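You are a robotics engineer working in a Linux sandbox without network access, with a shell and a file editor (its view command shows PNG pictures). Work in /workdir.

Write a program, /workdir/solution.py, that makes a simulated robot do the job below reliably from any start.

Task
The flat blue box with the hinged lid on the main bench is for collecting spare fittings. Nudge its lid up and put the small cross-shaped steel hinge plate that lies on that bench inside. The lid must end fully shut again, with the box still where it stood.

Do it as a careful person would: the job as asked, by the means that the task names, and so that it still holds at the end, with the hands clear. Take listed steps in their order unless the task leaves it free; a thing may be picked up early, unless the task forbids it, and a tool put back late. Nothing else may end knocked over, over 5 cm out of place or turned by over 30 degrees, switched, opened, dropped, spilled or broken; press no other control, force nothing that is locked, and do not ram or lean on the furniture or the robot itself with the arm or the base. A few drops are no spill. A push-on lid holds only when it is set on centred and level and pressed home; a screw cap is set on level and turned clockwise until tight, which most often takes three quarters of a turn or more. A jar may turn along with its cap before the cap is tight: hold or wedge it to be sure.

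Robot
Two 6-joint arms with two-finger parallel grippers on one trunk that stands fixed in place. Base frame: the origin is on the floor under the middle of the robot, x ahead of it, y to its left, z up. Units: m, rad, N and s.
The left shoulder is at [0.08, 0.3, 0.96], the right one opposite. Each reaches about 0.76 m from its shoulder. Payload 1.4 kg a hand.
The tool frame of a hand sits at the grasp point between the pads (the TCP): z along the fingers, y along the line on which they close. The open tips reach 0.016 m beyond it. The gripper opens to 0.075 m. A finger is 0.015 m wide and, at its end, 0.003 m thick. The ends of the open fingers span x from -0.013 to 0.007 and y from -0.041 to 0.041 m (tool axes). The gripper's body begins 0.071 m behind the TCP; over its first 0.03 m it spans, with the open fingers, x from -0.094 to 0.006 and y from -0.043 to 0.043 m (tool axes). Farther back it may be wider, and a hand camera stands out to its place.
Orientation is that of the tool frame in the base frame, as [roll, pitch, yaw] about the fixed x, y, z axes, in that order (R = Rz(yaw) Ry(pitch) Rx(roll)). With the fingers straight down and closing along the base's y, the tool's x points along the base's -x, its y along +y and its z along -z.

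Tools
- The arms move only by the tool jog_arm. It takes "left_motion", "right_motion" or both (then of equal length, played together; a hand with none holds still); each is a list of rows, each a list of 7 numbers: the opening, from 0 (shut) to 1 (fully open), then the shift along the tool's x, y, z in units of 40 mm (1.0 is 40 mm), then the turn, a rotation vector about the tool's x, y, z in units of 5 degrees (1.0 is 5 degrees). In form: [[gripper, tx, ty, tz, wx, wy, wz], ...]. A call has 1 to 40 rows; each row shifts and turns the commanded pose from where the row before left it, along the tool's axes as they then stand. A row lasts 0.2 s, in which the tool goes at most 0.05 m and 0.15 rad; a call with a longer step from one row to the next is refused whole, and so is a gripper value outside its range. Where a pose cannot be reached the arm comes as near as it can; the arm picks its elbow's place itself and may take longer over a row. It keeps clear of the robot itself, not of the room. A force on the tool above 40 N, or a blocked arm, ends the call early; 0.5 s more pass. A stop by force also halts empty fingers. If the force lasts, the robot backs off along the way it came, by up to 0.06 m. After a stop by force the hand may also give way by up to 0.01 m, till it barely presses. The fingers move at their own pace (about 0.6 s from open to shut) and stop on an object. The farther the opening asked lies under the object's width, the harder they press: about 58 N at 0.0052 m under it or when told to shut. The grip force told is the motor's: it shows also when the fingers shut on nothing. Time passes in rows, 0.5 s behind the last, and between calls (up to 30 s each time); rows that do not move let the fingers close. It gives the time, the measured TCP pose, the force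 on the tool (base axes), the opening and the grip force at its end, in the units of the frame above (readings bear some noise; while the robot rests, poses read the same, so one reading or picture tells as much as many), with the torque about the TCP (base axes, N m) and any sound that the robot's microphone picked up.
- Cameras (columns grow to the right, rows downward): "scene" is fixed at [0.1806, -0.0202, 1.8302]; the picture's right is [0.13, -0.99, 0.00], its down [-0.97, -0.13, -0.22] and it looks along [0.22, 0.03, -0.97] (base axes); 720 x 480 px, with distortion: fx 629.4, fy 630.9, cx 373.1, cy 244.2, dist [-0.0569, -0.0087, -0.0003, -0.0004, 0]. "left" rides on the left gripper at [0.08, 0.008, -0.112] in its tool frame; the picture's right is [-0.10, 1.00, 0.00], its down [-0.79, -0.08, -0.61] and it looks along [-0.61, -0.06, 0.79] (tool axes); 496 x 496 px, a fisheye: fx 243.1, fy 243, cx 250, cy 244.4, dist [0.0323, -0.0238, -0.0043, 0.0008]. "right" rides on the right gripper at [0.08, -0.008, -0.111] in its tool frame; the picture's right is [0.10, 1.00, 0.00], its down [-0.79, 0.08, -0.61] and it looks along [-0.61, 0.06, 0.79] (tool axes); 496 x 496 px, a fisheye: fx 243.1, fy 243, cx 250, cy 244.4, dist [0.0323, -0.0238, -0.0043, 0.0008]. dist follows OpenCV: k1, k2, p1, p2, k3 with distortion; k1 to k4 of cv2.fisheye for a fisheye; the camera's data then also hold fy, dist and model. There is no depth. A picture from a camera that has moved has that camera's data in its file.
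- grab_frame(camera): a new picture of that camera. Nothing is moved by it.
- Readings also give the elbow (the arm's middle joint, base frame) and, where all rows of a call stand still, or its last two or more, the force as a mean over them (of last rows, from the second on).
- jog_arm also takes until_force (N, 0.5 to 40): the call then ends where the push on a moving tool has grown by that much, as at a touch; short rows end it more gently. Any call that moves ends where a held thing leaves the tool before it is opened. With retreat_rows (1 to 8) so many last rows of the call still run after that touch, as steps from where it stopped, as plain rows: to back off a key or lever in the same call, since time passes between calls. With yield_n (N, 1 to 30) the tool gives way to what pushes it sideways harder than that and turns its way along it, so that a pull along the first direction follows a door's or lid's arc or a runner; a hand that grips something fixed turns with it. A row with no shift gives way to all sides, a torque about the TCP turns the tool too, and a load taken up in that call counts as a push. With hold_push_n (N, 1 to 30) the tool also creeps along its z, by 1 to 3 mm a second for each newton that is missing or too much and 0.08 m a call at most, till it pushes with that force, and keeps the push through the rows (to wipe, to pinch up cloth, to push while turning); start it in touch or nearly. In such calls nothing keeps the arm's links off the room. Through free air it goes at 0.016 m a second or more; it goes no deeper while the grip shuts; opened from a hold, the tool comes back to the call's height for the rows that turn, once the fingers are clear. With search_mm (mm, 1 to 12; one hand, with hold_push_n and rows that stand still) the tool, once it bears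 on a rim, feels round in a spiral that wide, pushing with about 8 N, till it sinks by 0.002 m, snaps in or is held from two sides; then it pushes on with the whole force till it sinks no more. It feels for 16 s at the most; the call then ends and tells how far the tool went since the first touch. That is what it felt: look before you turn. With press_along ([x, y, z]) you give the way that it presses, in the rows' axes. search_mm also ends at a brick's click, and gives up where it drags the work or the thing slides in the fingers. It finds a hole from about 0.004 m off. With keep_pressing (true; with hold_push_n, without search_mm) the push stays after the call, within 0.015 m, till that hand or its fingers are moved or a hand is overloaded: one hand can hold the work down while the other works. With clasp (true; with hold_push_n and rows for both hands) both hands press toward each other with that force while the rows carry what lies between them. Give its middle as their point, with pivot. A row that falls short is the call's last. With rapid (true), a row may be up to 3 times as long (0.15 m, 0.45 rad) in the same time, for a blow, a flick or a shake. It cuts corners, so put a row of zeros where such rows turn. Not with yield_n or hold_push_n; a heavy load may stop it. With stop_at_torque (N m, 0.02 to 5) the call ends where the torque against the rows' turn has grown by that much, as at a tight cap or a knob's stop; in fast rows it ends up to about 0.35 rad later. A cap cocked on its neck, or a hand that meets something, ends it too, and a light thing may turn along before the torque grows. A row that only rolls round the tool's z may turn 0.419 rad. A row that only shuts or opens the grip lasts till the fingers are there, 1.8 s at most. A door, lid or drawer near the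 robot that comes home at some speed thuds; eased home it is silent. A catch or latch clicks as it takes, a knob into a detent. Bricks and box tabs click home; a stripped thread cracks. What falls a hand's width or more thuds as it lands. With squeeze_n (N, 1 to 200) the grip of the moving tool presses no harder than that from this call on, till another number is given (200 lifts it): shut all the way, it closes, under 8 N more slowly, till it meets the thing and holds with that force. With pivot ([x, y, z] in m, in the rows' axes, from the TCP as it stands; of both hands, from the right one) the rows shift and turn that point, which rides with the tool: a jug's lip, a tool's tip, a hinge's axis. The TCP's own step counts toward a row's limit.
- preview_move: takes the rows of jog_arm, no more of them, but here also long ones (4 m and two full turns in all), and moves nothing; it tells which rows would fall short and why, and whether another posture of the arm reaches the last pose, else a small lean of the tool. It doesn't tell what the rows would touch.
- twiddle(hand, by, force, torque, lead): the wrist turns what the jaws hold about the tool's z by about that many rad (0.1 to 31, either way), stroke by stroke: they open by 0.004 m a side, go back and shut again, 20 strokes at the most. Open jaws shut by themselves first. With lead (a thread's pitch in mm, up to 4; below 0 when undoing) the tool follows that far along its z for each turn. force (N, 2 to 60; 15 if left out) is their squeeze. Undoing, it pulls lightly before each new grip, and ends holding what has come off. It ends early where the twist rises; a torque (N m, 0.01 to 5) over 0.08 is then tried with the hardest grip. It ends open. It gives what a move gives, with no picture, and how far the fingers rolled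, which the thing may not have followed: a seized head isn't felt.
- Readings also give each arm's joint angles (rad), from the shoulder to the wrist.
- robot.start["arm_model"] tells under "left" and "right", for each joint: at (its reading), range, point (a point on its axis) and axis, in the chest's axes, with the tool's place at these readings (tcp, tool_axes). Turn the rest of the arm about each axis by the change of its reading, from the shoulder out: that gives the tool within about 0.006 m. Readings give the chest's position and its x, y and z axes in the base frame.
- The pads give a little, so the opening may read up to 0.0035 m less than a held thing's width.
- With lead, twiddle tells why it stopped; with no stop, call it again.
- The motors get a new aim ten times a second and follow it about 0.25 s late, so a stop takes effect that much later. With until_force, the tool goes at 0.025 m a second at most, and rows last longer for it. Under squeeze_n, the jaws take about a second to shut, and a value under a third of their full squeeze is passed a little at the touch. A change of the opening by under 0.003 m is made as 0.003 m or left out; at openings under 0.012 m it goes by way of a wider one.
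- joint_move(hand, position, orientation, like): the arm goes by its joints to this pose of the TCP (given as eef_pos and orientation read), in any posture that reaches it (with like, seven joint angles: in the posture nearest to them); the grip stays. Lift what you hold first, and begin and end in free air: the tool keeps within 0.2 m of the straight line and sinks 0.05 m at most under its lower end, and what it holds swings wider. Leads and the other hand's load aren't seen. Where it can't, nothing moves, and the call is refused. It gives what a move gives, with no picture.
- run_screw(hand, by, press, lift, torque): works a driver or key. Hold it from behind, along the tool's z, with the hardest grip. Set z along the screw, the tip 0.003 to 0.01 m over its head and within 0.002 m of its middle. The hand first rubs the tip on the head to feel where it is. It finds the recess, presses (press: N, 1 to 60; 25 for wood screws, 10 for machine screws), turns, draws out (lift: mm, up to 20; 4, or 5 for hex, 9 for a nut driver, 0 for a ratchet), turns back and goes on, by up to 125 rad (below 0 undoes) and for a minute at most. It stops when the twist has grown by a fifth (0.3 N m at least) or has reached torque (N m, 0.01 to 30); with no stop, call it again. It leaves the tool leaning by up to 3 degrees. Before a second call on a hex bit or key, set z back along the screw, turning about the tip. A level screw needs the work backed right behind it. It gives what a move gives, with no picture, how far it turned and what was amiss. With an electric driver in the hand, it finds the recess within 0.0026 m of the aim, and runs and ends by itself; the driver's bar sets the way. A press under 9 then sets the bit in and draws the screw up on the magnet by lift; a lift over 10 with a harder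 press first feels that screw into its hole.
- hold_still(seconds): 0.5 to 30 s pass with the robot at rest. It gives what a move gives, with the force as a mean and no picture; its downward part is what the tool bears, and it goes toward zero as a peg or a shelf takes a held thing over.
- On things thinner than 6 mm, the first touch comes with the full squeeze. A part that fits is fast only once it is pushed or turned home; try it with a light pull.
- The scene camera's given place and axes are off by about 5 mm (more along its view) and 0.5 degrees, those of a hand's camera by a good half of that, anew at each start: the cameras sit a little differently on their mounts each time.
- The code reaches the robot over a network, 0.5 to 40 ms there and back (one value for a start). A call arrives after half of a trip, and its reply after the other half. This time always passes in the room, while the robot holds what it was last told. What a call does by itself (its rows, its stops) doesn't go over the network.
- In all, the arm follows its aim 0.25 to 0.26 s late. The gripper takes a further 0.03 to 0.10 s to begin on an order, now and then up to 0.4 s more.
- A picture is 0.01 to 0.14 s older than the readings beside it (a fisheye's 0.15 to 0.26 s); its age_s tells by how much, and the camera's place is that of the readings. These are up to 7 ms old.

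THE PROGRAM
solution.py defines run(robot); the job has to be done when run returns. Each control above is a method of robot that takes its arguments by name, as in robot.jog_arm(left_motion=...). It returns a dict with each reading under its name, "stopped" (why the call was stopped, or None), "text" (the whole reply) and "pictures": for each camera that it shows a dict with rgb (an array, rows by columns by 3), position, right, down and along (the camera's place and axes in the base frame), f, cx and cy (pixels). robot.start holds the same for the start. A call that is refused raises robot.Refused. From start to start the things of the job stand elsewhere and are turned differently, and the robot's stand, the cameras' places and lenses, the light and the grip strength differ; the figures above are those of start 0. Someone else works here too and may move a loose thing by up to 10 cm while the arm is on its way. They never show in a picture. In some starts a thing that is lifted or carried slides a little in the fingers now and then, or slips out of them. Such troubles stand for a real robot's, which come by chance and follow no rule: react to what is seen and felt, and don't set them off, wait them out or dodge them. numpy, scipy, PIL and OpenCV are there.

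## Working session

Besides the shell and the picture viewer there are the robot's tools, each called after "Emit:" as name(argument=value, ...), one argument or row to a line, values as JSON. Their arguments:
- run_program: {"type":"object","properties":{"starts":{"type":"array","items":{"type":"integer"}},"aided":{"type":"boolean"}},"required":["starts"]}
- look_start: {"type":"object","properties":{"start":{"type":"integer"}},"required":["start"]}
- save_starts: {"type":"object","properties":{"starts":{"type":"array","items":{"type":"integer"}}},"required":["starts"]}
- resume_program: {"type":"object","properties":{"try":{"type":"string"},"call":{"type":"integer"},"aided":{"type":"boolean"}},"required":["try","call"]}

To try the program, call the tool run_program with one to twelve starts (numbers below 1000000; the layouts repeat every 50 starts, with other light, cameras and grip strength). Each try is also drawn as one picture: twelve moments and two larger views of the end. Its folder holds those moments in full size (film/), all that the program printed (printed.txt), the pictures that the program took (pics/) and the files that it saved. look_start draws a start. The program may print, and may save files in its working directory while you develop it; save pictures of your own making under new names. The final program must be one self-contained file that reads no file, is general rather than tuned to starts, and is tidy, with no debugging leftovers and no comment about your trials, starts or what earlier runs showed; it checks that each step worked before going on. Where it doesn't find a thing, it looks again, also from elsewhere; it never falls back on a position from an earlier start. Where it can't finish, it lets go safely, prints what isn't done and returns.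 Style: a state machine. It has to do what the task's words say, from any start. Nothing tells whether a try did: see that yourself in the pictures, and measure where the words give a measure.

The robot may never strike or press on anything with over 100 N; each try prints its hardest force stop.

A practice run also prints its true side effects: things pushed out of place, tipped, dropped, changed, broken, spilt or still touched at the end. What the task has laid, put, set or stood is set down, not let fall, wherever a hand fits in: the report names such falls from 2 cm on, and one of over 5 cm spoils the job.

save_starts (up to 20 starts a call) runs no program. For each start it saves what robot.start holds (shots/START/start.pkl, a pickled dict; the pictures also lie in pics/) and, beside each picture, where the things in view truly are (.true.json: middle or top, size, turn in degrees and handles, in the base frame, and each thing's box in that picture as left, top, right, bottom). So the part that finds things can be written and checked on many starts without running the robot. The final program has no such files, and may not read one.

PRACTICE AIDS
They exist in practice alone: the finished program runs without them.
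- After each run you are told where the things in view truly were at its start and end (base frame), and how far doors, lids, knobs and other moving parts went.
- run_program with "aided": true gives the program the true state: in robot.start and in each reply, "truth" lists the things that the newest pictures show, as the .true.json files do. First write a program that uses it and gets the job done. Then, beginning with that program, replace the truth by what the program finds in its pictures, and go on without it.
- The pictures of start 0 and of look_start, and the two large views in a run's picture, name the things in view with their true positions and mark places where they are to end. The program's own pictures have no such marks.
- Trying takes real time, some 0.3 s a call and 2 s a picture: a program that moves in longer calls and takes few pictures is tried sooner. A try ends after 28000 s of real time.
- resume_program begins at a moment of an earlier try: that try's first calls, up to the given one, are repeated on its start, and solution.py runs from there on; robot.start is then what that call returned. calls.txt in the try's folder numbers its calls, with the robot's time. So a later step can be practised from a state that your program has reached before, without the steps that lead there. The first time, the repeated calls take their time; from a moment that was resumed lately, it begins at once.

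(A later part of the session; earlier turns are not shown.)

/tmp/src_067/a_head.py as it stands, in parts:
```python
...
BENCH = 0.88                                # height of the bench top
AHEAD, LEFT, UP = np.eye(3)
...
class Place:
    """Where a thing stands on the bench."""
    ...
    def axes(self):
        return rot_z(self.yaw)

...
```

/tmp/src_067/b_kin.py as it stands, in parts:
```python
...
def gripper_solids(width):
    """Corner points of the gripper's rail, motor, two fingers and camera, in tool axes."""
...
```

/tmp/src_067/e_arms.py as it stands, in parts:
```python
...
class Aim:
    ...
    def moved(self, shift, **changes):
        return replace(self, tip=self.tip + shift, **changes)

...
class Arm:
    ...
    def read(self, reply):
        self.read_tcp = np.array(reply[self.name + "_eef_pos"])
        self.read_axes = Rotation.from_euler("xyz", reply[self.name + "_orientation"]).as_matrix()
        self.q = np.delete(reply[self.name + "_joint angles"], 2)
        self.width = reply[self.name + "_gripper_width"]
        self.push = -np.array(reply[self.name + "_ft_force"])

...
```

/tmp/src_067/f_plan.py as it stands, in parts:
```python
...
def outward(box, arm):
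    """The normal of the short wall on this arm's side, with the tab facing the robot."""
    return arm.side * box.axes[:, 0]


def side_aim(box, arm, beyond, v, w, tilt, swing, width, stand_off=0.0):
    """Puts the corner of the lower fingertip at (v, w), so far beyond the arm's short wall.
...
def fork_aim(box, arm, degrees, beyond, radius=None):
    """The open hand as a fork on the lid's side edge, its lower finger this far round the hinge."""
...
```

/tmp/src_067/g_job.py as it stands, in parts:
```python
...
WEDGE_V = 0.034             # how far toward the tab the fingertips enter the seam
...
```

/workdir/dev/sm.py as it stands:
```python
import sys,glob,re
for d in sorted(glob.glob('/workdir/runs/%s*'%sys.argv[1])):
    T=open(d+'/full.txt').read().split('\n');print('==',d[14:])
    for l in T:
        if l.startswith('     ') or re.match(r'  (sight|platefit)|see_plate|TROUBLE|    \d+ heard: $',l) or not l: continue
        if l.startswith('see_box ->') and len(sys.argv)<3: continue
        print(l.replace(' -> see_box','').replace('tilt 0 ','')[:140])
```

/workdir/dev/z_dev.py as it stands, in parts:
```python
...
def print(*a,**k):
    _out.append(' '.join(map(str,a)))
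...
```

View /workdir/runs/067_start30/fit247.png

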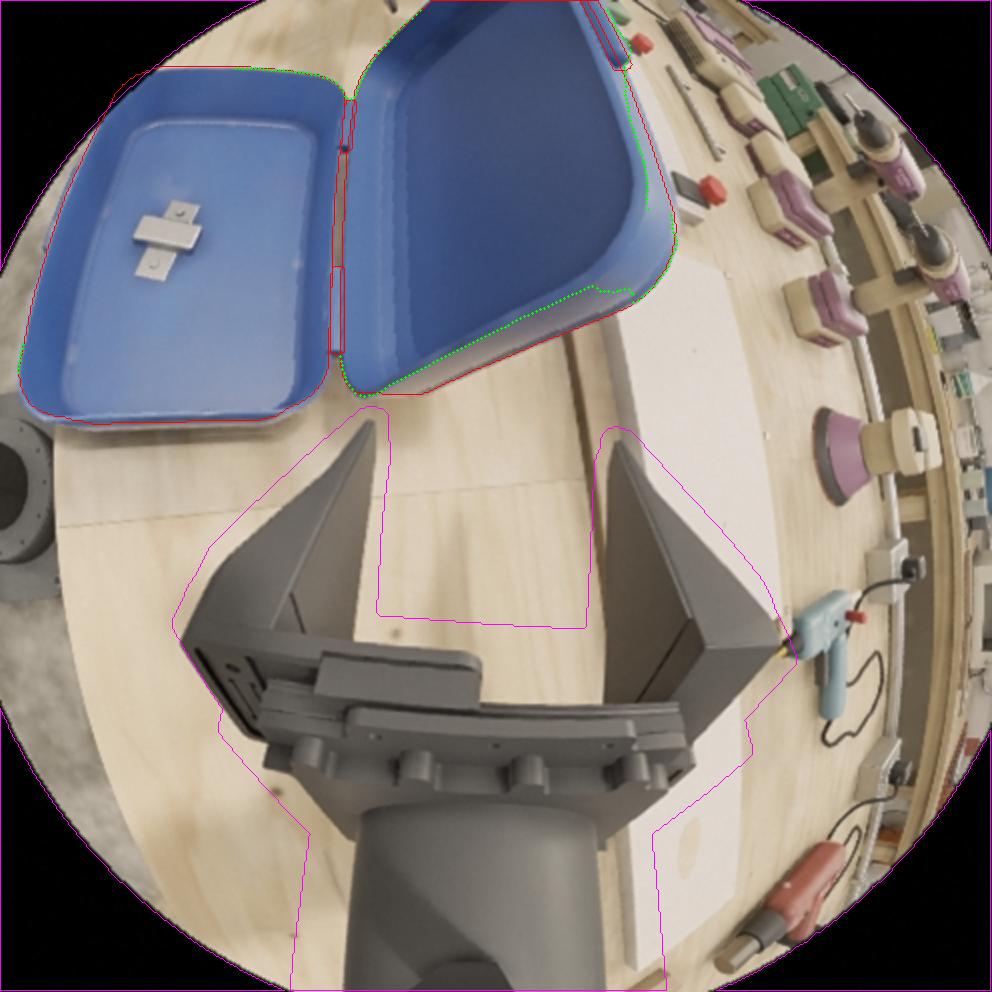

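```bash
cd /workdir; python dev/sm.py 067_start2 | cut -c1-200 | awk '/== 067_start26/{exit} {print}'; sed -n '/bring_box ->/,$p' runs/067_start2/full.txt | cut -c1-150 | awk '/unlatch/{n++} n<2' | tail -60
```

```text
== 067_start2
  slide (571 -59 -80.1) -> (480 -119 -80.1) l[-79 -19] t36 r[79 19] t36
move_box_aside #21 t27 true (493 -122 -80.3) lid -0.0 plate [0.631, 0.097, 0.884] t0
  touch 35 [-2 -0 2] push [-8 4 -10] w36
pick_plate -> put_plate #41 t52 true (493 -122 -80.3) lid -0.0 plate [0.63, 0.1, 0.895] t1
  touch 56 [-2 0 1] push [2 0 -5] w15
put_plate #60 t71 true (493 -122 -80.3) lid -0.0 plate [0.457, 0.226, 0.884] t0
  slide (481 -120 -80.5) -> (480 0 -80.5) l[-79 -19] t30 r[79 19] t22
bring_box #83 t99 true (496 -1 -76.7) lid -0.0 plate [0.457, 0.226, 0.884] t0
  slide (484 1 -76.6) -> (480 0 -21.1) l[-79 19] t30 r[79 -19] t36
bring_box #105 t129 true (490 3 -23.0) lid -0.0 plate [0.457, 0.226, 0.884] t0
  slide (478 4 -23.2) -> (480 0 33.4) l[72 36] t40 r[-72 -36] t30
bring_box #123 t157 true (496 3 28.6) lid -0.0 plate [0.457, 0.226, 0.884] t0
  slide (484 4 28.4) -> (480 0 90.0) l[79 19] t30 r[-79 -19] t36
bring_box #147 t188 true (492 6 85.4) lid -0.0 plate [0.457, 0.226, 0.884] t0
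  slide (480 8 85.6) -> (480 0 90.0) l[79 -19] t22 r[-79 19] t30
bring_box #165 t212 true (495 0 88.9) lid -0.0 plate [0.457, 0.226, 0.884] t0
unlatch #203 t254 true (495 1 88.9) lid -0.0 plate [0.449, 0.226, 0.884] t0
  gap 1.3 -0.0
raise_lid: the lid is still on its catch
unlatch #237 t300 true (495 1 89.4) lid -0.0 plate [0.443, 0.225, 0.884] t0
  gap 1.1 -0.0
raise_lid: the lid is still on its catch
unlatch #272 t348 true (495 1 89.4) lid -0.0 plate [0.44, 0.224, 0.884] t0
  gap 1.2 -0.0
raise_lid: the lid is still on its catch
unlatch #311 t399 true (495 1 88.9) lid -0.0 plate [0.439, 0.224, 0.884] t0
  gap 1.3 -0.0
raise_lid: the lid is still on its catch
unlatch #350 t450 true (495 2 89.4) lid -0.0 plate [0.433, 0.224, 0.884] t0
  gap 1.6 -0.0
raise_lid: the lid is still on its catch
unlatch #387 t501 true (495 2 88.9) lid -0.0 plate [0.428, 0.224, 0.884] t0
  gap 1.1 -0.0
raise_lid: the lid is still on its catch
  slide (483 3 89.0) -> (480 0 32.6) l[79 19] t30 r[-79 -19] t36
return_box #414 t542 true (496 -7 30.2) lid -0.0 plate [0.428, 0.224, 0.884] t0
  slide (483 -5 30.0) -> (480 0 -25.0) l[-79 19] t36 r[55 -43] t40
return_box #431 t567 true (494 -5 -19.9) lid -0.0 plate [0.428, 0.224, 0.884] t0
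  slide (482 -4 -20.1) -> (480 0 -80.1) l[-79 19] t36 r[79 -19] t36
return_box #450 t593 true (492 -11 -79.0) lid -0.0 plate [0.428, 0.224, 0.884] t0
  slide (480 -10 -78.8) -> (571 -59 -80.1) l[-79 -19] t36 r[79 19] t36
return_box #466 t615 true (590 -62 -80.3) lid -0.0 plate [0.428, 0.224, 0.884] t0
  slide (578 -61 -80.4) -> (571 -59 -80.1) l[-79 -19] t36 r[79 19] t36
return_box #488 t640 true (583 -59 -79.0) lid -0.0 plate [0.428, 0.224, 0.884] t0
Not done: the plate is not in the box
end #490 t645  plate [0.428, 0.224, 0.884] t0 cpu 57
bring_box -> see_box #83 t99 true (496 -1 -76.7) lid -0.0 tilt 0 plate [0.457, 0.226, 0.884] t0
see_box -> see_plate seen (484 1 -76.6) lid 0 votes 124 #85 t104  plate [0.457, 0.226, 0.884] t0
see_plate -> bring_box plate (446 228 79.0)  #85 t104  plate [0.457, 0.226, 0.884] t0
  slide (484 1 -76.6) -> (480 0 -21.1) l[-79 19] t30 r[79 -19] t36
  sight 87 left [-10 7 -1] [0.6 1.8 0.7] m127/122+6
  sight 88 right [-13 0 0] [ 0.  -0.1 -0.8] m110/100+15
bring_box -> see_box #105 t129 true (490 3 -23.0) lid -0.0 tilt 0 plate [0.457, 0.226, 0.884] t0
see_box -> see_plate seen (478 4 -23.2) lid 0 votes 160 #107 t134  plate [0.457, 0.226, 0.884] t0
see_plate -> bring_box plate (446 228 79.0)  #107 t134  plate [0.457, 0.226, 0.884] t0
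  slide (478 4 -23.2) -> (480 0 33.4) l[72 36] t40 r[-72 -36] t30
  sight 109 left [-12 4 -3] [ 0.7  0.9 -0. ] m177/173+4
  sight 110 right [-13 1 2] [ 0.7  0.3 -0.5] m120/111+9
bring_box -> see_box #123 t157 true (496 3 28.6) lid -0.0 tilt 0 plate [0.457, 0.226, 0.884] t0
see_box -> see_plate seen (484 4 28.4) lid 0 votes 202 #125 t162  plate [0.457, 0.226, 0.884] t0
see_plate -> bring_box plate (446 228 79.0)  #125 t162  plate [0.457, 0.226, 0.884] t0
  slide (484 4 28.4) -> (480 0 90.0) l[79 19] t30 r[-79 -19] t36
  sight 127 left [-10 3 -3] [0.5 1.4 0.1] m173/163+10
  sight 128 right [-14 2 1] [-0.2 -0.1 -1.6] m119/109+14
bring_box -> see_box #147 t188 true (492 6 85.4) lid -0.0 tilt 0 plate [0.457, 0.226, 0.884] t0
see_box -> see_plate seen (480 8 85.6) lid 0 votes 257 #149 t192  plate [0.457, 0.226, 0.884] t0
see_plate -> bring_box plate (446 228 79.0)  #149 t192  plate [0.457, 0.226, 0.884] t0
  slide (480 8 85.6) -> (480 0 90.0) l[79 -19] t22 r[-79 19] t30
  sight 151 left [-11 6 -1] [0.3 1.2 1. ] m170/172+3
  sight 152 right [-14 -1 1] [ 0.2 -0.5 -1.2] m144/132+17
bring_box -> see_box #165 t212 true (495 0 88.9) lid -0.0 tilt 0 plate [0.457, 0.226, 0.884] t0
see_box -> see_plate seen (483 1 88.9) lid 0 votes 311 #167 t217  plate [0.457, 0.226, 0.884] t0
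see_plate -> unlatch plate (446 228 79.0)  #167 t217  plate [0.457, 0.226, 0.884] t0
  sight 169 left [-12 6 0] [0.2 0.6 0.3] m122/114+10
  sight 170 right [-14 -1 4] [-0.5 -0.3 -0.7] m131/118+13
  sight 174 left [-12 4 1] [0.1 0.8 0.6] m166/161+5
  sight 175 right [-14 -1 4] [-0.1 -0.3 -1.1] m180/168+12
     176 (495 0 88.9) -0.0 | [109 31 53] p[-1 -3 -1] w40 | [-108 34 52] p[2 -0 -2] w40
     177 (495 0 88.9) -0.0 | [109 31 53] p[1 5 -1] w40
     178 (495 0 88.9) -0.0 | [108 35 48] p[-0 1 -1] w40
     179 (495 0 88.9) -0.0 | [108 35 48] p[-0 1 1] w40
     180 (495 0 88.9) -0.0 | [109 34 48] p[1 2 1] w40
     181 (495 0 88.9) -0.0 | [109 35 50] p[1 3 2] w40
     182 (495 0 88.9) -0.0 | [104 36 53] p[-5 5 0] w40 | [-103 34 50] p[5 -4 -1] w40
     183 (495 0 88.9) -0.0 | [102 34 55] p[-8 2 -0] w40 | [-102 34 51] p[8 1 -1] w40
     184 (495 0 88.9) -0.0 | [101 34 56] p[-13 -1 -1] w40 | [-101 33 52] p[13 -3 -3] w40
     185 (495 0 88.9) -0.0 | [100 31 57] p[-14 1 -3] w40 | [-101 30 51] p[13 -4 -3] w40
     186 (495 0 88.9) -0.0 | [101 32 52] p[-13 1 -5] w40 | [-102 32 46] p[14 -1 -5] w40
     187 (495 1 89.4) 0.0 | [102 31 47] p[-14 2 -5] w40 | [-102 28 44] p[14 -0 -7] w40
     188 (495 1 89.4) 0.0 | [102 29 48] p[-13 0 -7] w40 | [-102 30 44] p[14 3 -4] w40
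     189 (495 1 89.4) 0.0 | [102 30 48] p[-12 2 -7] w40 | [-102 30 44] p[12 3 -6] w39
     190 (495 1 89.4) 0.0 | [102 31 49] p[-13 4 -7] w40 | [-102 30 44] p[14 2 -7] w39
     191 (495 1 89.4) 0.0 | [102 39 49] p[-14 4 -3] w40 | [-101 39 44] p[17 5 -2] w40
     192 (495 1 89.4) 0.0 | [101 41 48] p[-17 -3 -2] w40 | [-101 39 44] p[18 -2 -6] w39
     193 (495 1 89.4) 0.0 | [100 36 51] p[-19 -1 -4] w40 | [-100 40 45] p[19 -2 -4] w40
     194 (495 1 89.4) 0.0 | [99 34 53] p[-20 -3 -2] w40 | [-100 40 45] p[22 -3 -2] w40
     195 (495 1 89.4) 0.0 | [99 34 54] p[-22 -4 -4] w40 | [-99 35 45] p[24 -4 -4] w40
     196 (495 1 89.4) 0.0 | [98 35 55] p[-25 0 -3] w40 | [-98 35 46] p[26 -1 -3] w40
     197 (495 1 89.4) 0.0 | [97 34 59] p[-26 -1 -4] w40 | [-98 36 46] p[27 -3 -1] w40
     198 (495 1 89.4) 0.0 | [95 35 64] p[-28 1 -1] w39 | [-98 35 46] p[31 -3 -4] w39
     199 (495 1 89.4) 0.0 | [98 35 64] p[-19 -3 -3] w40 | [-100 33 46] p[20 -4 -1] w40
     200 (495 1 89.4) 0.0 | [100 33 64] p[-12 1 -2] w40 | [-102 32 45] p[12 2 -1] w40
     201 (495 1 89.4) 0.0 | [103 33 61] p[-2 -2 -2] w40 | [-104 31 45] p[3 -2 0] w40
```

```bash
cd /workdir; ls runs | grep "start2$"; grep -n -B26 "^unlatch ->" runs/066_start2/full.txt | cut -c1-150 | head -60
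```

```text
066_start2
067_start2
75-  sight 210 right [-14 -1 3] [-0.  -0.2 -1.1] m116/104+13
76-  sight 214 left [-12 4 0] [-0.   0.8  0.4] m162/159+4
77-  sight 215 right [-15 0 4] [-0.1 -0.4 -1.1] m182/173+11
78-     216 (499 9 -270.0) -0.0 | [108 32 52] p[-1 -3 -2] w40 | [-110 34 53] p[1 -0 -1] w40
79-     217 (499 9 -270.0) -0.0 | [108 33 51] p[1 -2 -1] w40 | [-109 33 52] p[1 2 -2] w40
80-     218 (499 9 -270.0) -0.0 | [-108 34 51] p[1 1 -2] w40
81-     219 (499 10 -270.0) -0.0 | [104 33 52] p[-5 -0 -3] w40 | [-103 35 50] p[5 -3 -1] w40
82-     220 (499 10 -270.0) -0.0 | [102 31 54] p[-8 6 -1] w40 | [-101 34 51] p[8 -2 -2] w40
83-     221 (499 10 -270.0) -0.0 | [102 33 53] p[-13 5 -1] w40 | [-100 33 52] p[11 -6 -2] w40
84-     222 (499 10 -270.0) -0.0 | [102 32 52] p[-13 2 -3] w40 | [-100 30 51] p[13 0 -5] w40
85-     223 (499 10 -269.4) 0.0 | [102 33 48] p[-13 1 -4] w40 | [-101 32 45] p[14 0 -4] w40
86-     224 (499 10 -269.4) 0.1 | [102 31 44] p[-14 -0 -6] w40 | [-101 28 44] p[15 2 -5] w40
87-     225 (499 10 -269.4) 0.1 | [102 28 44] p[-13 4 -5] w40 | [-101 27 44] p[14 2 -6] w40
88-     226 (499 10 -269.4) 0.0 | [102 28 43] p[-14 2 -7] w40 | [-101 32 44] p[14 3 -5] w40
89-     227 (499 10 -269.4) 0.0 | [102 31 43] p[-14 3 -7] w39 | [-101 32 43] p[15 2 -8] w40
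90-     228 (499 10 -269.4) 0.1 | [102 41 44] p[-15 4 -4] w40 | [-100 37 44] p[15 3 -5] w40
91-     229 (499 10 -269.4) 0.1 | [101 42 44] p[-18 -3 -4] w40 | [-100 41 44] p[16 -0 -5] w40
92-     230 (499 10 -269.4) 0.1 | [101 39 45] p[-20 -3 -5] w40 | [-100 43 45] p[18 -3 -3] w40
93-     231 (499 10 -269.4) 0.1 | [100 38 45] p[-21 -2 -3] w40 | [-99 37 45] p[21 -4 -3] w40
94-     232 (499 10 -269.4) 0.1 | [99 36 45] p[-23 -4 -2] w40 | [-98 36 45] p[23 -4 -2] w40
95-     233 (499 10 -269.4) 0.2 | [99 33 45] p[-25 -3 -2] w40 | [-98 35 46] p[25 -2 -3] w40
96-     234 (499 10 -269.4) 0.2 | [98 33 46] p[-28 3 -2] w40 | [-97 34 46] p[27 -3 -2] w40
97-     235 (500 10 -270.0) 9.1 | [90 35 55] p[-25 0 -3] w40 | [-89 36 55] p[23 -0 -3] w40
98-     236 (500 10 -269.4) 9.1 | [92 34 54] p[-17 2 -3] w40 | [-90 34 54] p[17 -2 -3] w40
99-     237 (500 10 -269.4) 9.0 | [95 33 54] p[-8 -2 -1] w40 | [-93 33 54] p[8 -2 -2] w40
100-     238 (500 10 -269.4) 8.8 | [98 32 53] p[1 -2 0] w40 | [-95 32 54] p[1 2 -1] w40
101:unlatch -> see_box #240 t344 true (500 10 -270.0) lid 2.6 tilt 0 plate [0.631, 0.097, 0.884] t0
```

```bash
cd /workdir; cat src/b_kin.py | sed -n 40,86p; cat > /tmp/t1.py <<'E'
import sys,pickle,numpy as np
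exec(''.join(open('/workdir/src/'+f).read() for f in 'a_head.py b_kin.py c_box.py d_vision.py e_arms.py f_plan.py g_job.py'.split()))
np.set_printoptions(precision=0,suppress=True)
class A:
    def __init__(s,side): s.side=side
box=Place(0.48,0,np.pi/2)
for name,aim in [('wedge',side_aim(box,A(1),0.0,WEDGE_V,0.044,45,25,0.04,8))]+[('fork%d'%d,fork_aim(box,A(1),d,b)) for d,b in((0,0),(4,-0.003),(6,0),(13,-.013),(25,-.018),(57,-.018),(93,-.018))]:
    for sh in (0,0.06):
        a=aim.moved(sh*outward(box,A(1))-sh/3*AHEAD)
        for i,S in enumerate(gripper_solids(aim.width)):
            P=S@a.axes.T+a.tcp-BENCH*UP
            if P[:,2].min()<0.02: print(name,sh,i,'low',P[P[:,2].argmin()]*1e3,'pts<15mm',(P[P[:,2]<0.015]*1e3).round().tolist())
E
python /tmp/t1.py; grep -h -A0 "^put_plate ->" runs/067_start*/full.txt | cut -c1-130
```

```text
    stretch = 0.5 * np.arccos(cosine) if abs(cosine) < 1 else 1 - abs(cosine)
    bend = max(np.arccos(np.clip(cosine, -1, 1)), LEAST_BEND)
    q1 = np.arctan2(out, high) - np.arctan2(forearm * np.sin(bend), UPPER_ARM + forearm * np.cos(bend))
    q2 = bend + np.arctan2(FOREARM[2], FOREARM[0])
    q = np.array([-side * swing, q1, q2, wrap(pitch + np.pi - q1 - q2), np.pi / 2 + side * lean, side * roll])
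    return q, min((q - JOINT_LOW).min(), (JOINT_HIGH - q).min(), stretch)


def jacobian(side, q):
    tcp, axes, _ = forward(side, q)

    def offset(angles):
        other_tcp, other_axes, _ = forward(side, angles)
        spin = other_axes @ axes.T
        return np.r_[other_tcp - tcp, spin[2, 1], spin[0, 2], spin[1, 0]]

    return linearise(offset, q, 1e-6)[1]


def gripper_solids(width):
    """Corner points of the gripper's rail, motor, two fingers and camera, in tool axes."""
    half = width / 2
    fingers = [np.vstack([corners([-0.007, 0.006], [s * half, s * (half + 0.003)], [0.016]),
                          corners([-0.065, 0.006], [s * half, s * (half + 0.024)], [-0.045, -0.066])])
               for s in (1, -1)]
    return [corners([-0.094, 0.006], [-0.044, 0.044], [-0.085, -0.06]),
            corners([-0.075, -0.014], [-0.03, 0.03], [-0.2, -0.085]), *fingers,
            corners([0.06, 0.1], [-0.024, 0.024], [-0.135, -0.095])]


def arm_balls(side, q, width):
    """Centres and radii of balls that cover the arm."""
    tcp, axes, (shoulder, elbow, pitch_joint, wrist) = forward(side, q)
    hand = np.array([[-0.044, 0, -0.125, 0.036], [0.03, 0, -0.12, 0.015], [0.08, 0, -0.115, 0.03]]
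                    + [[x, s * y, z, r] for s in (1, -1) for x, y, z, r in (
                        (-0.002, width / 2, 0.006, 0.012), (-0.014, width / 2 + 0.005, -0.025, 0.026),
                        (-0.018, 0.022, -0.067, 0.034), (-0.07, 0.022, -0.067, 0.034))])
    motor = wrist + rot_z(-side * q[0]) @ rot_y(q[1] + q[2] + q[3] - np.pi) @ [0.06, 0, 0]
    links = np.vstack([np.linspace(shoulder, elbow, 6), np.linspace(elbow, pitch_joint, 7), wrist, motor])
    return np.vstack([hand[:, :3] @ axes.T + tcp, links]), np.r_[hand[:, 3], np.full(len(links), 0.042)]


def clearance(balls, other_balls):
    gaps = np.linalg.norm(balls[0][:, None] - other_balls[0], axis=2)
    return (gaps - balls[1][:, None] - other_balls[1]).min()


wedge 0 0 low [417. 224.  13.] pts<15mm [[417.0, 224.0, 13.0]]
wedge 0.06 0 low [397. 284.  13.] pts<15mm [[397.0, 284.0, 13.0]]
fork0 0 0 low [474. 226.  19.] pts<15mm []
fork0 0 2 low [453. 196.  19.] pts<15mm []
fork0 0.06 0 low [454. 286.  19.] pts<15mm []
fork0 0.06 2 low [433. 256.  19.] pts<15mm []
put_plate -> see_box #49 t54 true (491 -146 -81.4) lid -0.0 tilt 0 plate [0.462, 0.249, 0.884] t0
--
put_plate -> see_box #250 t305 true (487 24 85.4) lid 105.0 tilt 0 plate [0.482, 0.048, 0.888] t0
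--
put_plate -> see_box #39 t43 true (467 -135 65.7) lid -0.0 tilt 0 plate [0.463, 0.221, 0.884] t0
--
put_plate -> see_box #224 t254 true (476 -10 89.4) lid 105.0 tilt 0 plate [0.449, 0.015, 0.888] t0
--
put_plate -> see_box #64 t79 true (485 -119 -263.7) lid -0.0 tilt 0 plate [0.459, 0.225, 0.884] t0
--
put_plate -> see_box #204 t241 true (478 -1 87.7) lid 105.0 tilt 0 plate [0.462, 0.027, 0.888] t0
--
put_plate -> see_box #60 t71 true (493 -122 -80.3) lid -0.0 tilt 0 plate [0.457, 0.226, 0.884] t0
--
put_plate -> see_box #236 t288 true (518 -8 88.3) lid 105.0 tilt 0 plate [0.507, 0.021, 0.888] t0
--
put_plate -> see_box #55 t60 true (527 -262 -201.2) lid -0.0 tilt 0 plate [0.518, 0.222, 0.884] t0
--
put_plate -> see_box #238 t275 true (518 -11 87.7) lid 105.0 tilt 0 plate [0.503, -0.009, 0.888] t0
--
put_plate -> see_box #39 t43 true (536 -60 83.1) lid -0.0 tilt 0 plate [0.515, 0.229, 0.884] t0
--
put_plate -> see_box #187 t213 true (523 2 -268.9) lid 105.0 tilt 0 plate [0.512, 0.001, 0.888] t0
--
put_plate -> see_box #40 t44 true (649 60 -265.4) lid -0.0 tilt 0 plate [0.508, 0.219, 0.884] t0
--
put_plate -> see_box #51 t61 true (536 -60 83.1) lid -0.0 tilt 0 plate [0.515, 0.223, 0.884] t0
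--
put_plate -> see_box #202 t230 true (520 11 -268.9) lid 105.0 tilt 0 plate [0.508, 0.041, 0.888] t0
--
put_plate -> see_box #43 t50 true (508 -207 5.1) lid -0.0 tilt 0 plate [0.451, 0.22, 0.884] t0
--
put_plate -> see_box #319 t398 true (494 -5 87.7) lid 105.0 tilt 0 plate [0.482, -0.01, 0.888] t0
--
put_plate -> see_box #35 t40 true (580 -149 18.6) lid -0.0 tilt 0 plate [0.464, 0.225, 0.884] t0
--
put_plate -> see_box #262 t315 true (490 -5 88.9) lid 105.0 tilt 0 plate [0.477, 0.024, 0.888] t0
--
put_plate -> see_box #42 t45 true (610 -32 -89.4) lid -0.0 tilt 0 plate [0.507, 0.218, 0.884] t0
--
put_plate -> see_box #249 t303 true (509 1 -267.7) lid 105.0 tilt 0 plate [0.497, 0.025, 0.888] t0
```

```bash
cd /workdir; cat > dev/ul.py <<'E'
import sys,glob,re
# seat heights and release of each unlatch
for pre in sys.argv[1:]:
  for d in sorted(glob.glob('/workdir/runs/%s*'%pre)):
    try: T=open(d+'/full.txt').read().split('\n')
    except: continue
    for i,l in enumerate(T):
        if l.startswith('unlatch ->'):
            k=i-1;R=[]
            while T[k].startswith('     ') or T[k].startswith('    '): R.insert(0,T[k]);k-=1
            out=[]
            for r in R:
                m=re.findall(r'\[(-?\d+) (-?\d+) (-?\d+)\] p\[(-?\d+) (-?\d+) (-?\d+)\]',r)
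                if len(m)==2:
                    a=[list(map(int,x)) for x in m];lid=r.split(')')[1].split('|')[0].strip()
                    if abs(a[0][3])>10: out.append('%d/%d(%d/%d)%s'%(a[0][2],a[1][2],-a[0][5],-a[1][5],'*%d'%abs(a[0][3]) if lid!='None' and float(lid)>2 else ''))
            out=out[:next((j+1 for j,o in enumerate(out) if '*' in o),99)]
            print(d[14:],' '.join(out[2:]),re.search(r'plate \[(.*?)\]',l).group(1))
E
python dev/ul.py 067 066
```

```text
067_start0 51/57(6/4) 45/51(6/5) 44/46(6/6) 44/46(8/7) 45/46(4/2) 45/47(3/3) 46/47(3/1) 50/51(3/4)*18 0.462, 0.249, 0.884
067_start13 47/46(6/6) 47/46(6/6) 46/47(8/6) 46/46(5/8) 46/46(8/8) 46/47(3/4) 47/47(3/3) 47/47(3/4) 47/47(3/5) 50/51(4/1)*20 0.463, 0.221, 0.884
067_start17 56/52(4/5) 49/46(6/5) 45/46(6/6)*13 0.459, 0.225, 0.884
067_start2 52/46(5/5) 47/44(5/7) 48/44(7/4) 48/44(7/6) 49/44(7/7) 49/44(3/2) 48/44(2/6) 51/45(4/4) 53/45(2/2) 54/45(4/4) 55/46(3/3) 59/46(4/1) 64/46(1/4) 64/46(3/1) 64/45(2/1) 0.449, 0.226, 0.884
067_start2 50/48(4/5) 47/44(6/5) 49/44(9/7) 50/45(4/2) 49/45(2/3) 51/45(2/3) 53/45(4/4) 54/45(4/2) 57/46(4/2) 61/46(5/3) 68/46(3/3) 68/46(5/2) 66/45(3/0) 0.443, 0.225, 0.884
067_start2 48/49(3/5) 46/44(7/4) 47/44(6/8) 48/44(10/7) 49/45(4/2) 48/45(3/4) 49/45(2/3) 54/45(3/4) 56/45(4/2) 57/46(3/3) 58/46(4/3) 64/46(3/2) 63/46(3/2) 62/46(3/0) 0.44, 0.224, 0.884
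067_start2 48/58(5/5) 46/50(6/6) 47/44(6/7) 48/45(2/1) 47/45(2/3) 48/45(4/2) 52/45(3/2) 54/46(3/4) 56/46(3/2) 59/46(2/3) 60/46(4/2) 60/46(3/0) 58/46(1/0) 0.439, 0.224, 0.884
067_start2 46/50(6/4) 47/44(9/5) 48/44(8/6) 48/44(5/8) 48/44(12/6) 48/43(9/8) 48/44(5/5) 47/45(0/3) 47/45(6/6) 51/45(4/3) 56/45(2/2) 57/46(4/5) 60/46(4/1) 65/46(3/3) 64/46(4/2) 58/46(3/2) 0.433, 0.224, 0.884
067_start2 48/47(4/5) 46/45(7/6) 46/44(6/6) 47/44(9/6) 47/44(9/6) 47/43(8/9) 47/44(3/6) 47/45(2/3) 47/45(4/4) 51/45(4/3) 56/46(3/4) 57/46(5/2) 62/46(3/2) 66/46(3/3) 65/46(4/2) 63/45(3/0) 0.428, 0.224, 0.884
067_start26 55/49(4/4) 50/44(4/4) 44/44(5/5) 44/43(8/8) 43/44(7/3) 44/45(0/3) 44/45(2/5) 48/49(3/1)*20 0.49, 0.22, 0.884
067_start30 46/48(5/5) 47/45(6/8)*14 0.518, 0.222, 0.884
067_start322 47/47(5/4) 45/45(5/6) 45/44(6/8) 44/45(8/6) 44/44(8/8) 45/45(4/2) 45/45(4/5) 45/45(4/3) 46/46(3/6) 46/46(3/2) 46/46(3/3) 47/47(2/3) 55/55(4/3)*26 0.555, 0.263, 0.884
067_start372 58/49(6/4) 50/44(5/5) 45/44(6/6) 44/44(6/6) 44/43(8/9) 45/44(1/4) 45/44(5/4) 45/44(2/5) 45/45(4/2) 46/45(3/3) 51/50(4/4)*23 0.515, 0.223, 0.884
067_start45 48/46(4/5) 48/45(9/6) 48/45(8/6) 49/44(8/9) 48/45(4/4) 49/45(2/4) 53/50(2/4)*19 0.451, 0.219, 0.884
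067_start49 54/50(5/5) 46/50(4/6) 46/49(6/6) 46/49(10/8) 47/49(4/4) 47/50(3/3) 47/50(2/4) 50/53(4/5)*20 0.464, 0.225, 0.884
067_start9 44/57(4/5) 44/48(6/4) 45/46(6/6)*14 0.507, 0.218, 0.884
066_start2 48/45(4/4) 44/44(6/5) 44/44(5/6) 43/44(7/5) 43/43(7/8) 44/44(4/5) 44/44(4/5) 45/45(5/3) 45/45(3/3) 45/45(2/2) 45/46(2/3) 46/46(2/2) 55/55(3/3)*25 0.631, 0.097, 0.884
066_start30 50/52(5/4) 45/45(6/5) 46/45(7/8)*14 0.645, 0.014, 0.884
066_start72 49/48(4/4) 45/44(6/5) 44/44(7/6) 44/44(6/8) 44/44(6/7) 43/43(10/7) 44/44(4/3) 45/44(4/3) 45/45(4/4) 45/45(4/2) 48/48(4/4)*22 0.545, 0.18, 0.884
```

```bash
cd /workdir; for s in 34 26 49; do python dev/sm.py 067_start$s | cut -c1-130 | grep -v "^  touch\|^  gap"; done
```

```text
== 067_start34
pick_plate -> put_plate #22 t26 true (649 60 -265.4) lid -0.0 plate [0.509, 0.074, 0.923] t2
put_plate #40 t44 true (649 60 -265.4) lid -0.0 plate [0.508, 0.219, 0.884] t0
  slide (645 62 94.1) -> (510 0 90.0) l[79 -19] t43 r[-72 36] t43
bring_box #54 t65 true (652 60 -265.4) lid -0.0 plate [0.508, 0.219, 0.884] t0
  slide (647 62 93.9) -> (510 0 90.0) l[79 -19] t43 r[-72 36] t43
bring_box #68 t88 true (654 61 -265.4) lid -0.0 plate [0.508, 0.219, 0.884] t0
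  slide (650 62 93.8) -> (510 0 90.0) l[79 -19] t43 r[-72 36] t43
bring_box #83 t112 true (659 60 -266.6) lid -0.0 plate [0.508, 0.219, 0.884] t0
  slide (655 61 93.2) -> (510 0 90.0) l[79 -19] t43 r[-72 36] t43
!! 93 stopped in row 5 (right hand): the force on the tool passed its limit at 40 N (the readings are from []
bring_box #98 t137 true (654 66 -261.4) lid -0.0 plate [0.508, 0.219, 0.884] t0
bring_box: the box is out of reach
bring_box: the box is out of reach
bring_box: the box is out of reach
bring_box: the box is out of reach
bring_box: the box is out of reach
bring_box: the box is out of reach
bring_box: the box is out of reach
bring_box: the box is out of reach
bring_box: the box is out of reach
bring_box: the box is out of reach
bring_box: the box is out of reach
bring_box: the box is out of reach
return_box: the box is out of reach
return_box: the box is out of reach
Not done: the plate is not in the box
end #116 t144  plate [0.508, 0.219, 0.884] t0 cpu 30
== 067_start26
pick_plate: the plate is no longer where it was
  slide (632 -77 -124.7) -> (519 0 -124.7) r[0 0] t43
bring_box #27 t40 true (627 -72 -124.8) lid -0.0 plate [0.489, 0.22, 0.884] t0
  slide (635 -76 -124.6) -> (519 0 -124.6) r[0 0] t43
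bring_box #46 t67 true (518 6 -123.5) lid -0.0 plate [0.489, 0.22, 0.884] t0
  slide (524 3 -123.5) -> (519 0 -172.3) l[-72 -36] t36 r[72 36] t36
bring_box #66 t94 true (515 -4 -174.9) lid -0.0 plate [0.489, 0.22, 0.884] t0
  slide (520 -8 -174.8) -> (519 0 -222.4) l[72 -36] t36 r[-72 36] t40
bring_box #88 t124 true (516 -3 -222.2) lid -0.0 plate [0.489, 0.22, 0.884] t0
  slide (522 -6 138.4) -> (519 0 90.0) l[79 -19] t36 r[-79 19] t36
bring_box #112 t153 true (515 -6 88.9) lid -0.0 plate [0.489, 0.22, 0.884] t0
unlatch #145 t190 true (516 -4 88.9) lid 2.6 plate [0.49, 0.22, 0.884] t0
raise_lid #191 t242 true (518 -8 88.3) lid 105.0 plate [0.488, 0.218, 0.884] t0
pick_plate -> put_plate #211 t265 true (518 -8 88.3) lid 105.0 plate [0.487, 0.218, 0.898] t0
put_plate #236 t288 true (518 -8 88.3) lid 105.0 plate [0.507, 0.021, 0.888] t0
lower_lid #268 t322 true (519 -7 87.7) lid 2.6 plate [0.508, 0.021, 0.888] t0
    275 heard: click
press_lid #281 t348 true (522 -7 87.7) lid -0.0 tilt 0
  slide (528 -11 87.5) -> (519 0 136.8) l[79 -19] t36 r[-79 19] t36
return_box #298 t371 true (514 12 -222.2) lid -0.0 tilt 0
  slide (520 8 138.3) -> (519 0 186.8) l[72 -36] t36 r[-72 36] t40
return_box #320 t397 true (514 7 -173.1) lid -0.0 tilt 0
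  slide (519 4 -173.0) -> (519 0 -124.7) l[-72 -36] t36 r[72 36] t36
return_box #343 t426 true (514 12 -123.5) lid -0.0 tilt 0
  slide (520 9 -123.7) -> (599 -51 -124.4) l[-55 -43] t40 r[72 36] t36
return_box #363 t451 true (600 -47 -126.1) lid -0.0 tilt 0
  slide (608 -50 -125.9) -> (632 -77 -125.9) r[0 0] t43
return_box #379 t474 true (626 -58 -124.8) lid -0.0 tilt 0
  slide (634 -61 -124.7) -> (632 -77 -124.7) r[0 0] t43
return_box #393 t494 true (631 -55 -124.8) lid -0.0 tilt 0
  slide (640 -59 -124.7) -> (632 -77 -124.7) r[0 0] t43
return_box #407 t515 true (637 -53 -124.8) lid -0.0 tilt 0
return_box: the box is out of reach
return_box: the box is out of reach
return_box: the box is out of reach
return_box: the box is out of reach
return_box: the box is out of reach
return_box: the box is out of reach
return_box: the box is out of reach
Not done: the box is not back in its place
end #417 t521  cpu 34
== 067_start49
pick_plate -> put_plate #20 t24 true (580 -149 18.6) lid -0.0 plate [0.482, 0.029, 0.896] t1
put_plate #35 t40 true (580 -149 18.6) lid -0.0 plate [0.464, 0.225, 0.884] t0
  slide (582 -146 19.4) -> (480 0 19.4) l[-72 36] t43 r[55 -43] t40
bring_box #49 t63 true (562 -112 25.5) lid -0.0 plate [0.464, 0.225, 0.884] t0
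  slide (564 -110 25.9) -> (530 -66 25.9) l[-72 36] t40 r[55 -43] t40
bring_box #69 t92 true (535 -63 27.8) lid -0.0 plate [0.464, 0.225, 0.884] t0
  slide (535 -61 28.4) -> (480 0 28.4) l[72 36] t40 r[-72 -36] t30
bring_box #89 t120 true (482 0 28.1) lid -0.0 plate [0.464, 0.225, 0.884] t0
  slide (481 2 28.8) -> (480 0 90.0) l[79 19] t30 r[-79 -19] t36
bring_box #106 t144 true (485 4 87.7) lid -0.0 plate [0.464, 0.225, 0.884] t0
unlatch #139 t181 true (485 6 88.3) lid 2.6 plate [0.464, 0.225, 0.884] t0
raise_lid #185 t235 true (490 -5 88.9) lid 105.0 plate [0.464, 0.225, 0.884] t0
pick_plate -> put_plate #203 t256 true (490 -5 88.9) lid 105.0 plate [0.462, 0.228, 0.895] t1
!! 206 stopped in row 4 (left hand): the held thing left the tool; the commanded pose is now the measured o []
put_plate: a hand was stopped (stopped in row 4 (left hand): the held thing left the tool; the commanded pose is now the measured 
pick_plate -> put_plate #235 t294 true (490 -5 88.9) lid 105.0 plate [0.463, 0.153, 0.931] t0
put_plate #262 t315 true (490 -5 88.9) lid 105.0 plate [0.477, 0.024, 0.888] t0
lower_lid #297 t351 true (490 -6 88.3) lid 2.6 plate [0.477, 0.023, 0.888] t0
    309 heard: click
press_lid #315 t380 true (491 -6 88.3) lid -0.0 tilt 0
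  slide (490 -4 89.0) -> (480 0 54.2) l[79 19] t30 r[-79 -19] t36
return_box #337 t407 true (485 -7 54.4) lid -0.0 tilt 0
  slide (484 -5 54.9) -> (480 0 19.4) l[79 19] t36 r[-79 -19] t30
return_box #358 t433 true (486 0 15.7) lid -0.0 tilt 0
  slide (486 1 16.4) -> (553 -102 18.5) l[-72 36] t40 r[55 -43] t40
return_box #380 t462 true (561 -104 19.9) lid -0.0 tilt 0
  slide (562 -101 20.2) -> (582 -146 19.4) l[-72 36] t43 r[55 -43] t43
return_box #400 t489 true (582 -145 26.8) lid -0.0 tilt 0
  slide (584 -142 27.5) -> (582 -146 19.4) l[-55 43] t43 r[55 -43] t43
return_box #422 t518 true (582 -146 26.8) lid -0.0 tilt 0
  slide (584 -142 27.2) -> (582 -146 19.4) l[-55 43] t43 r[55 -43] t43
return_box #441 t544 true (581 -146 26.1) lid -0.0 tilt 0
  slide (583 -143 27.0) -> (582 -146 19.4) l[-55 43] t43 r[55 -43] t43
return_box #461 t571 true (582 -146 26.1) lid -0.0 tilt 0
  slide (583 -143 27.1) -> (582 -146 19.4) l[-55 43] t43 r[55 -43] t43
return_box #479 t596 true (581 -146 26.6) lid -0.0 tilt 0
  slide (583 -143 27.2) -> (582 -146 19.4) l[-55 43] t43 r[55 -43] t43
return_box #501 t625 true (582 -147 26.1) lid -0.0 tilt 0
  slide (583 -144 26.8) -> (582 -146 19.4) l[-55 43] t43 r[55 -43] t43
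return_box #523 t653 true (582 -147 25.5) lid -0.0 tilt 0
  slide (583 -144 26.4) -> (582 -146 19.4) l[-55 43] t43 r[55 -43] t43
return_box #546 t683 true (581 -148 24.8) lid -0.0 tilt 0
  slide (583 -145 25.8) -> (582 -146 19.4) l[-55 43] t43 r[55 -43] t43
return_box #565 t708 true (582 -148 25.5) lid -0.0 tilt 0
  slide (583 -145 26.0) -> (582 -146 19.4) l[-55 43] t43 r[55 -43] t43
return_box #587 t736 true (582 -148 25.5) lid -0.0 tilt 0
  slide (583 -145 26.0) -> (582 -146 19.4) l[-55 43] t43 r[55 -43] t43
return_box #609 t764 true (582 -148 25.5) lid -0.0 tilt 0
Not done: the box is not back in its place
end #611 t770 true (582 -148 25.5) lid -0.0 cpu 44
```

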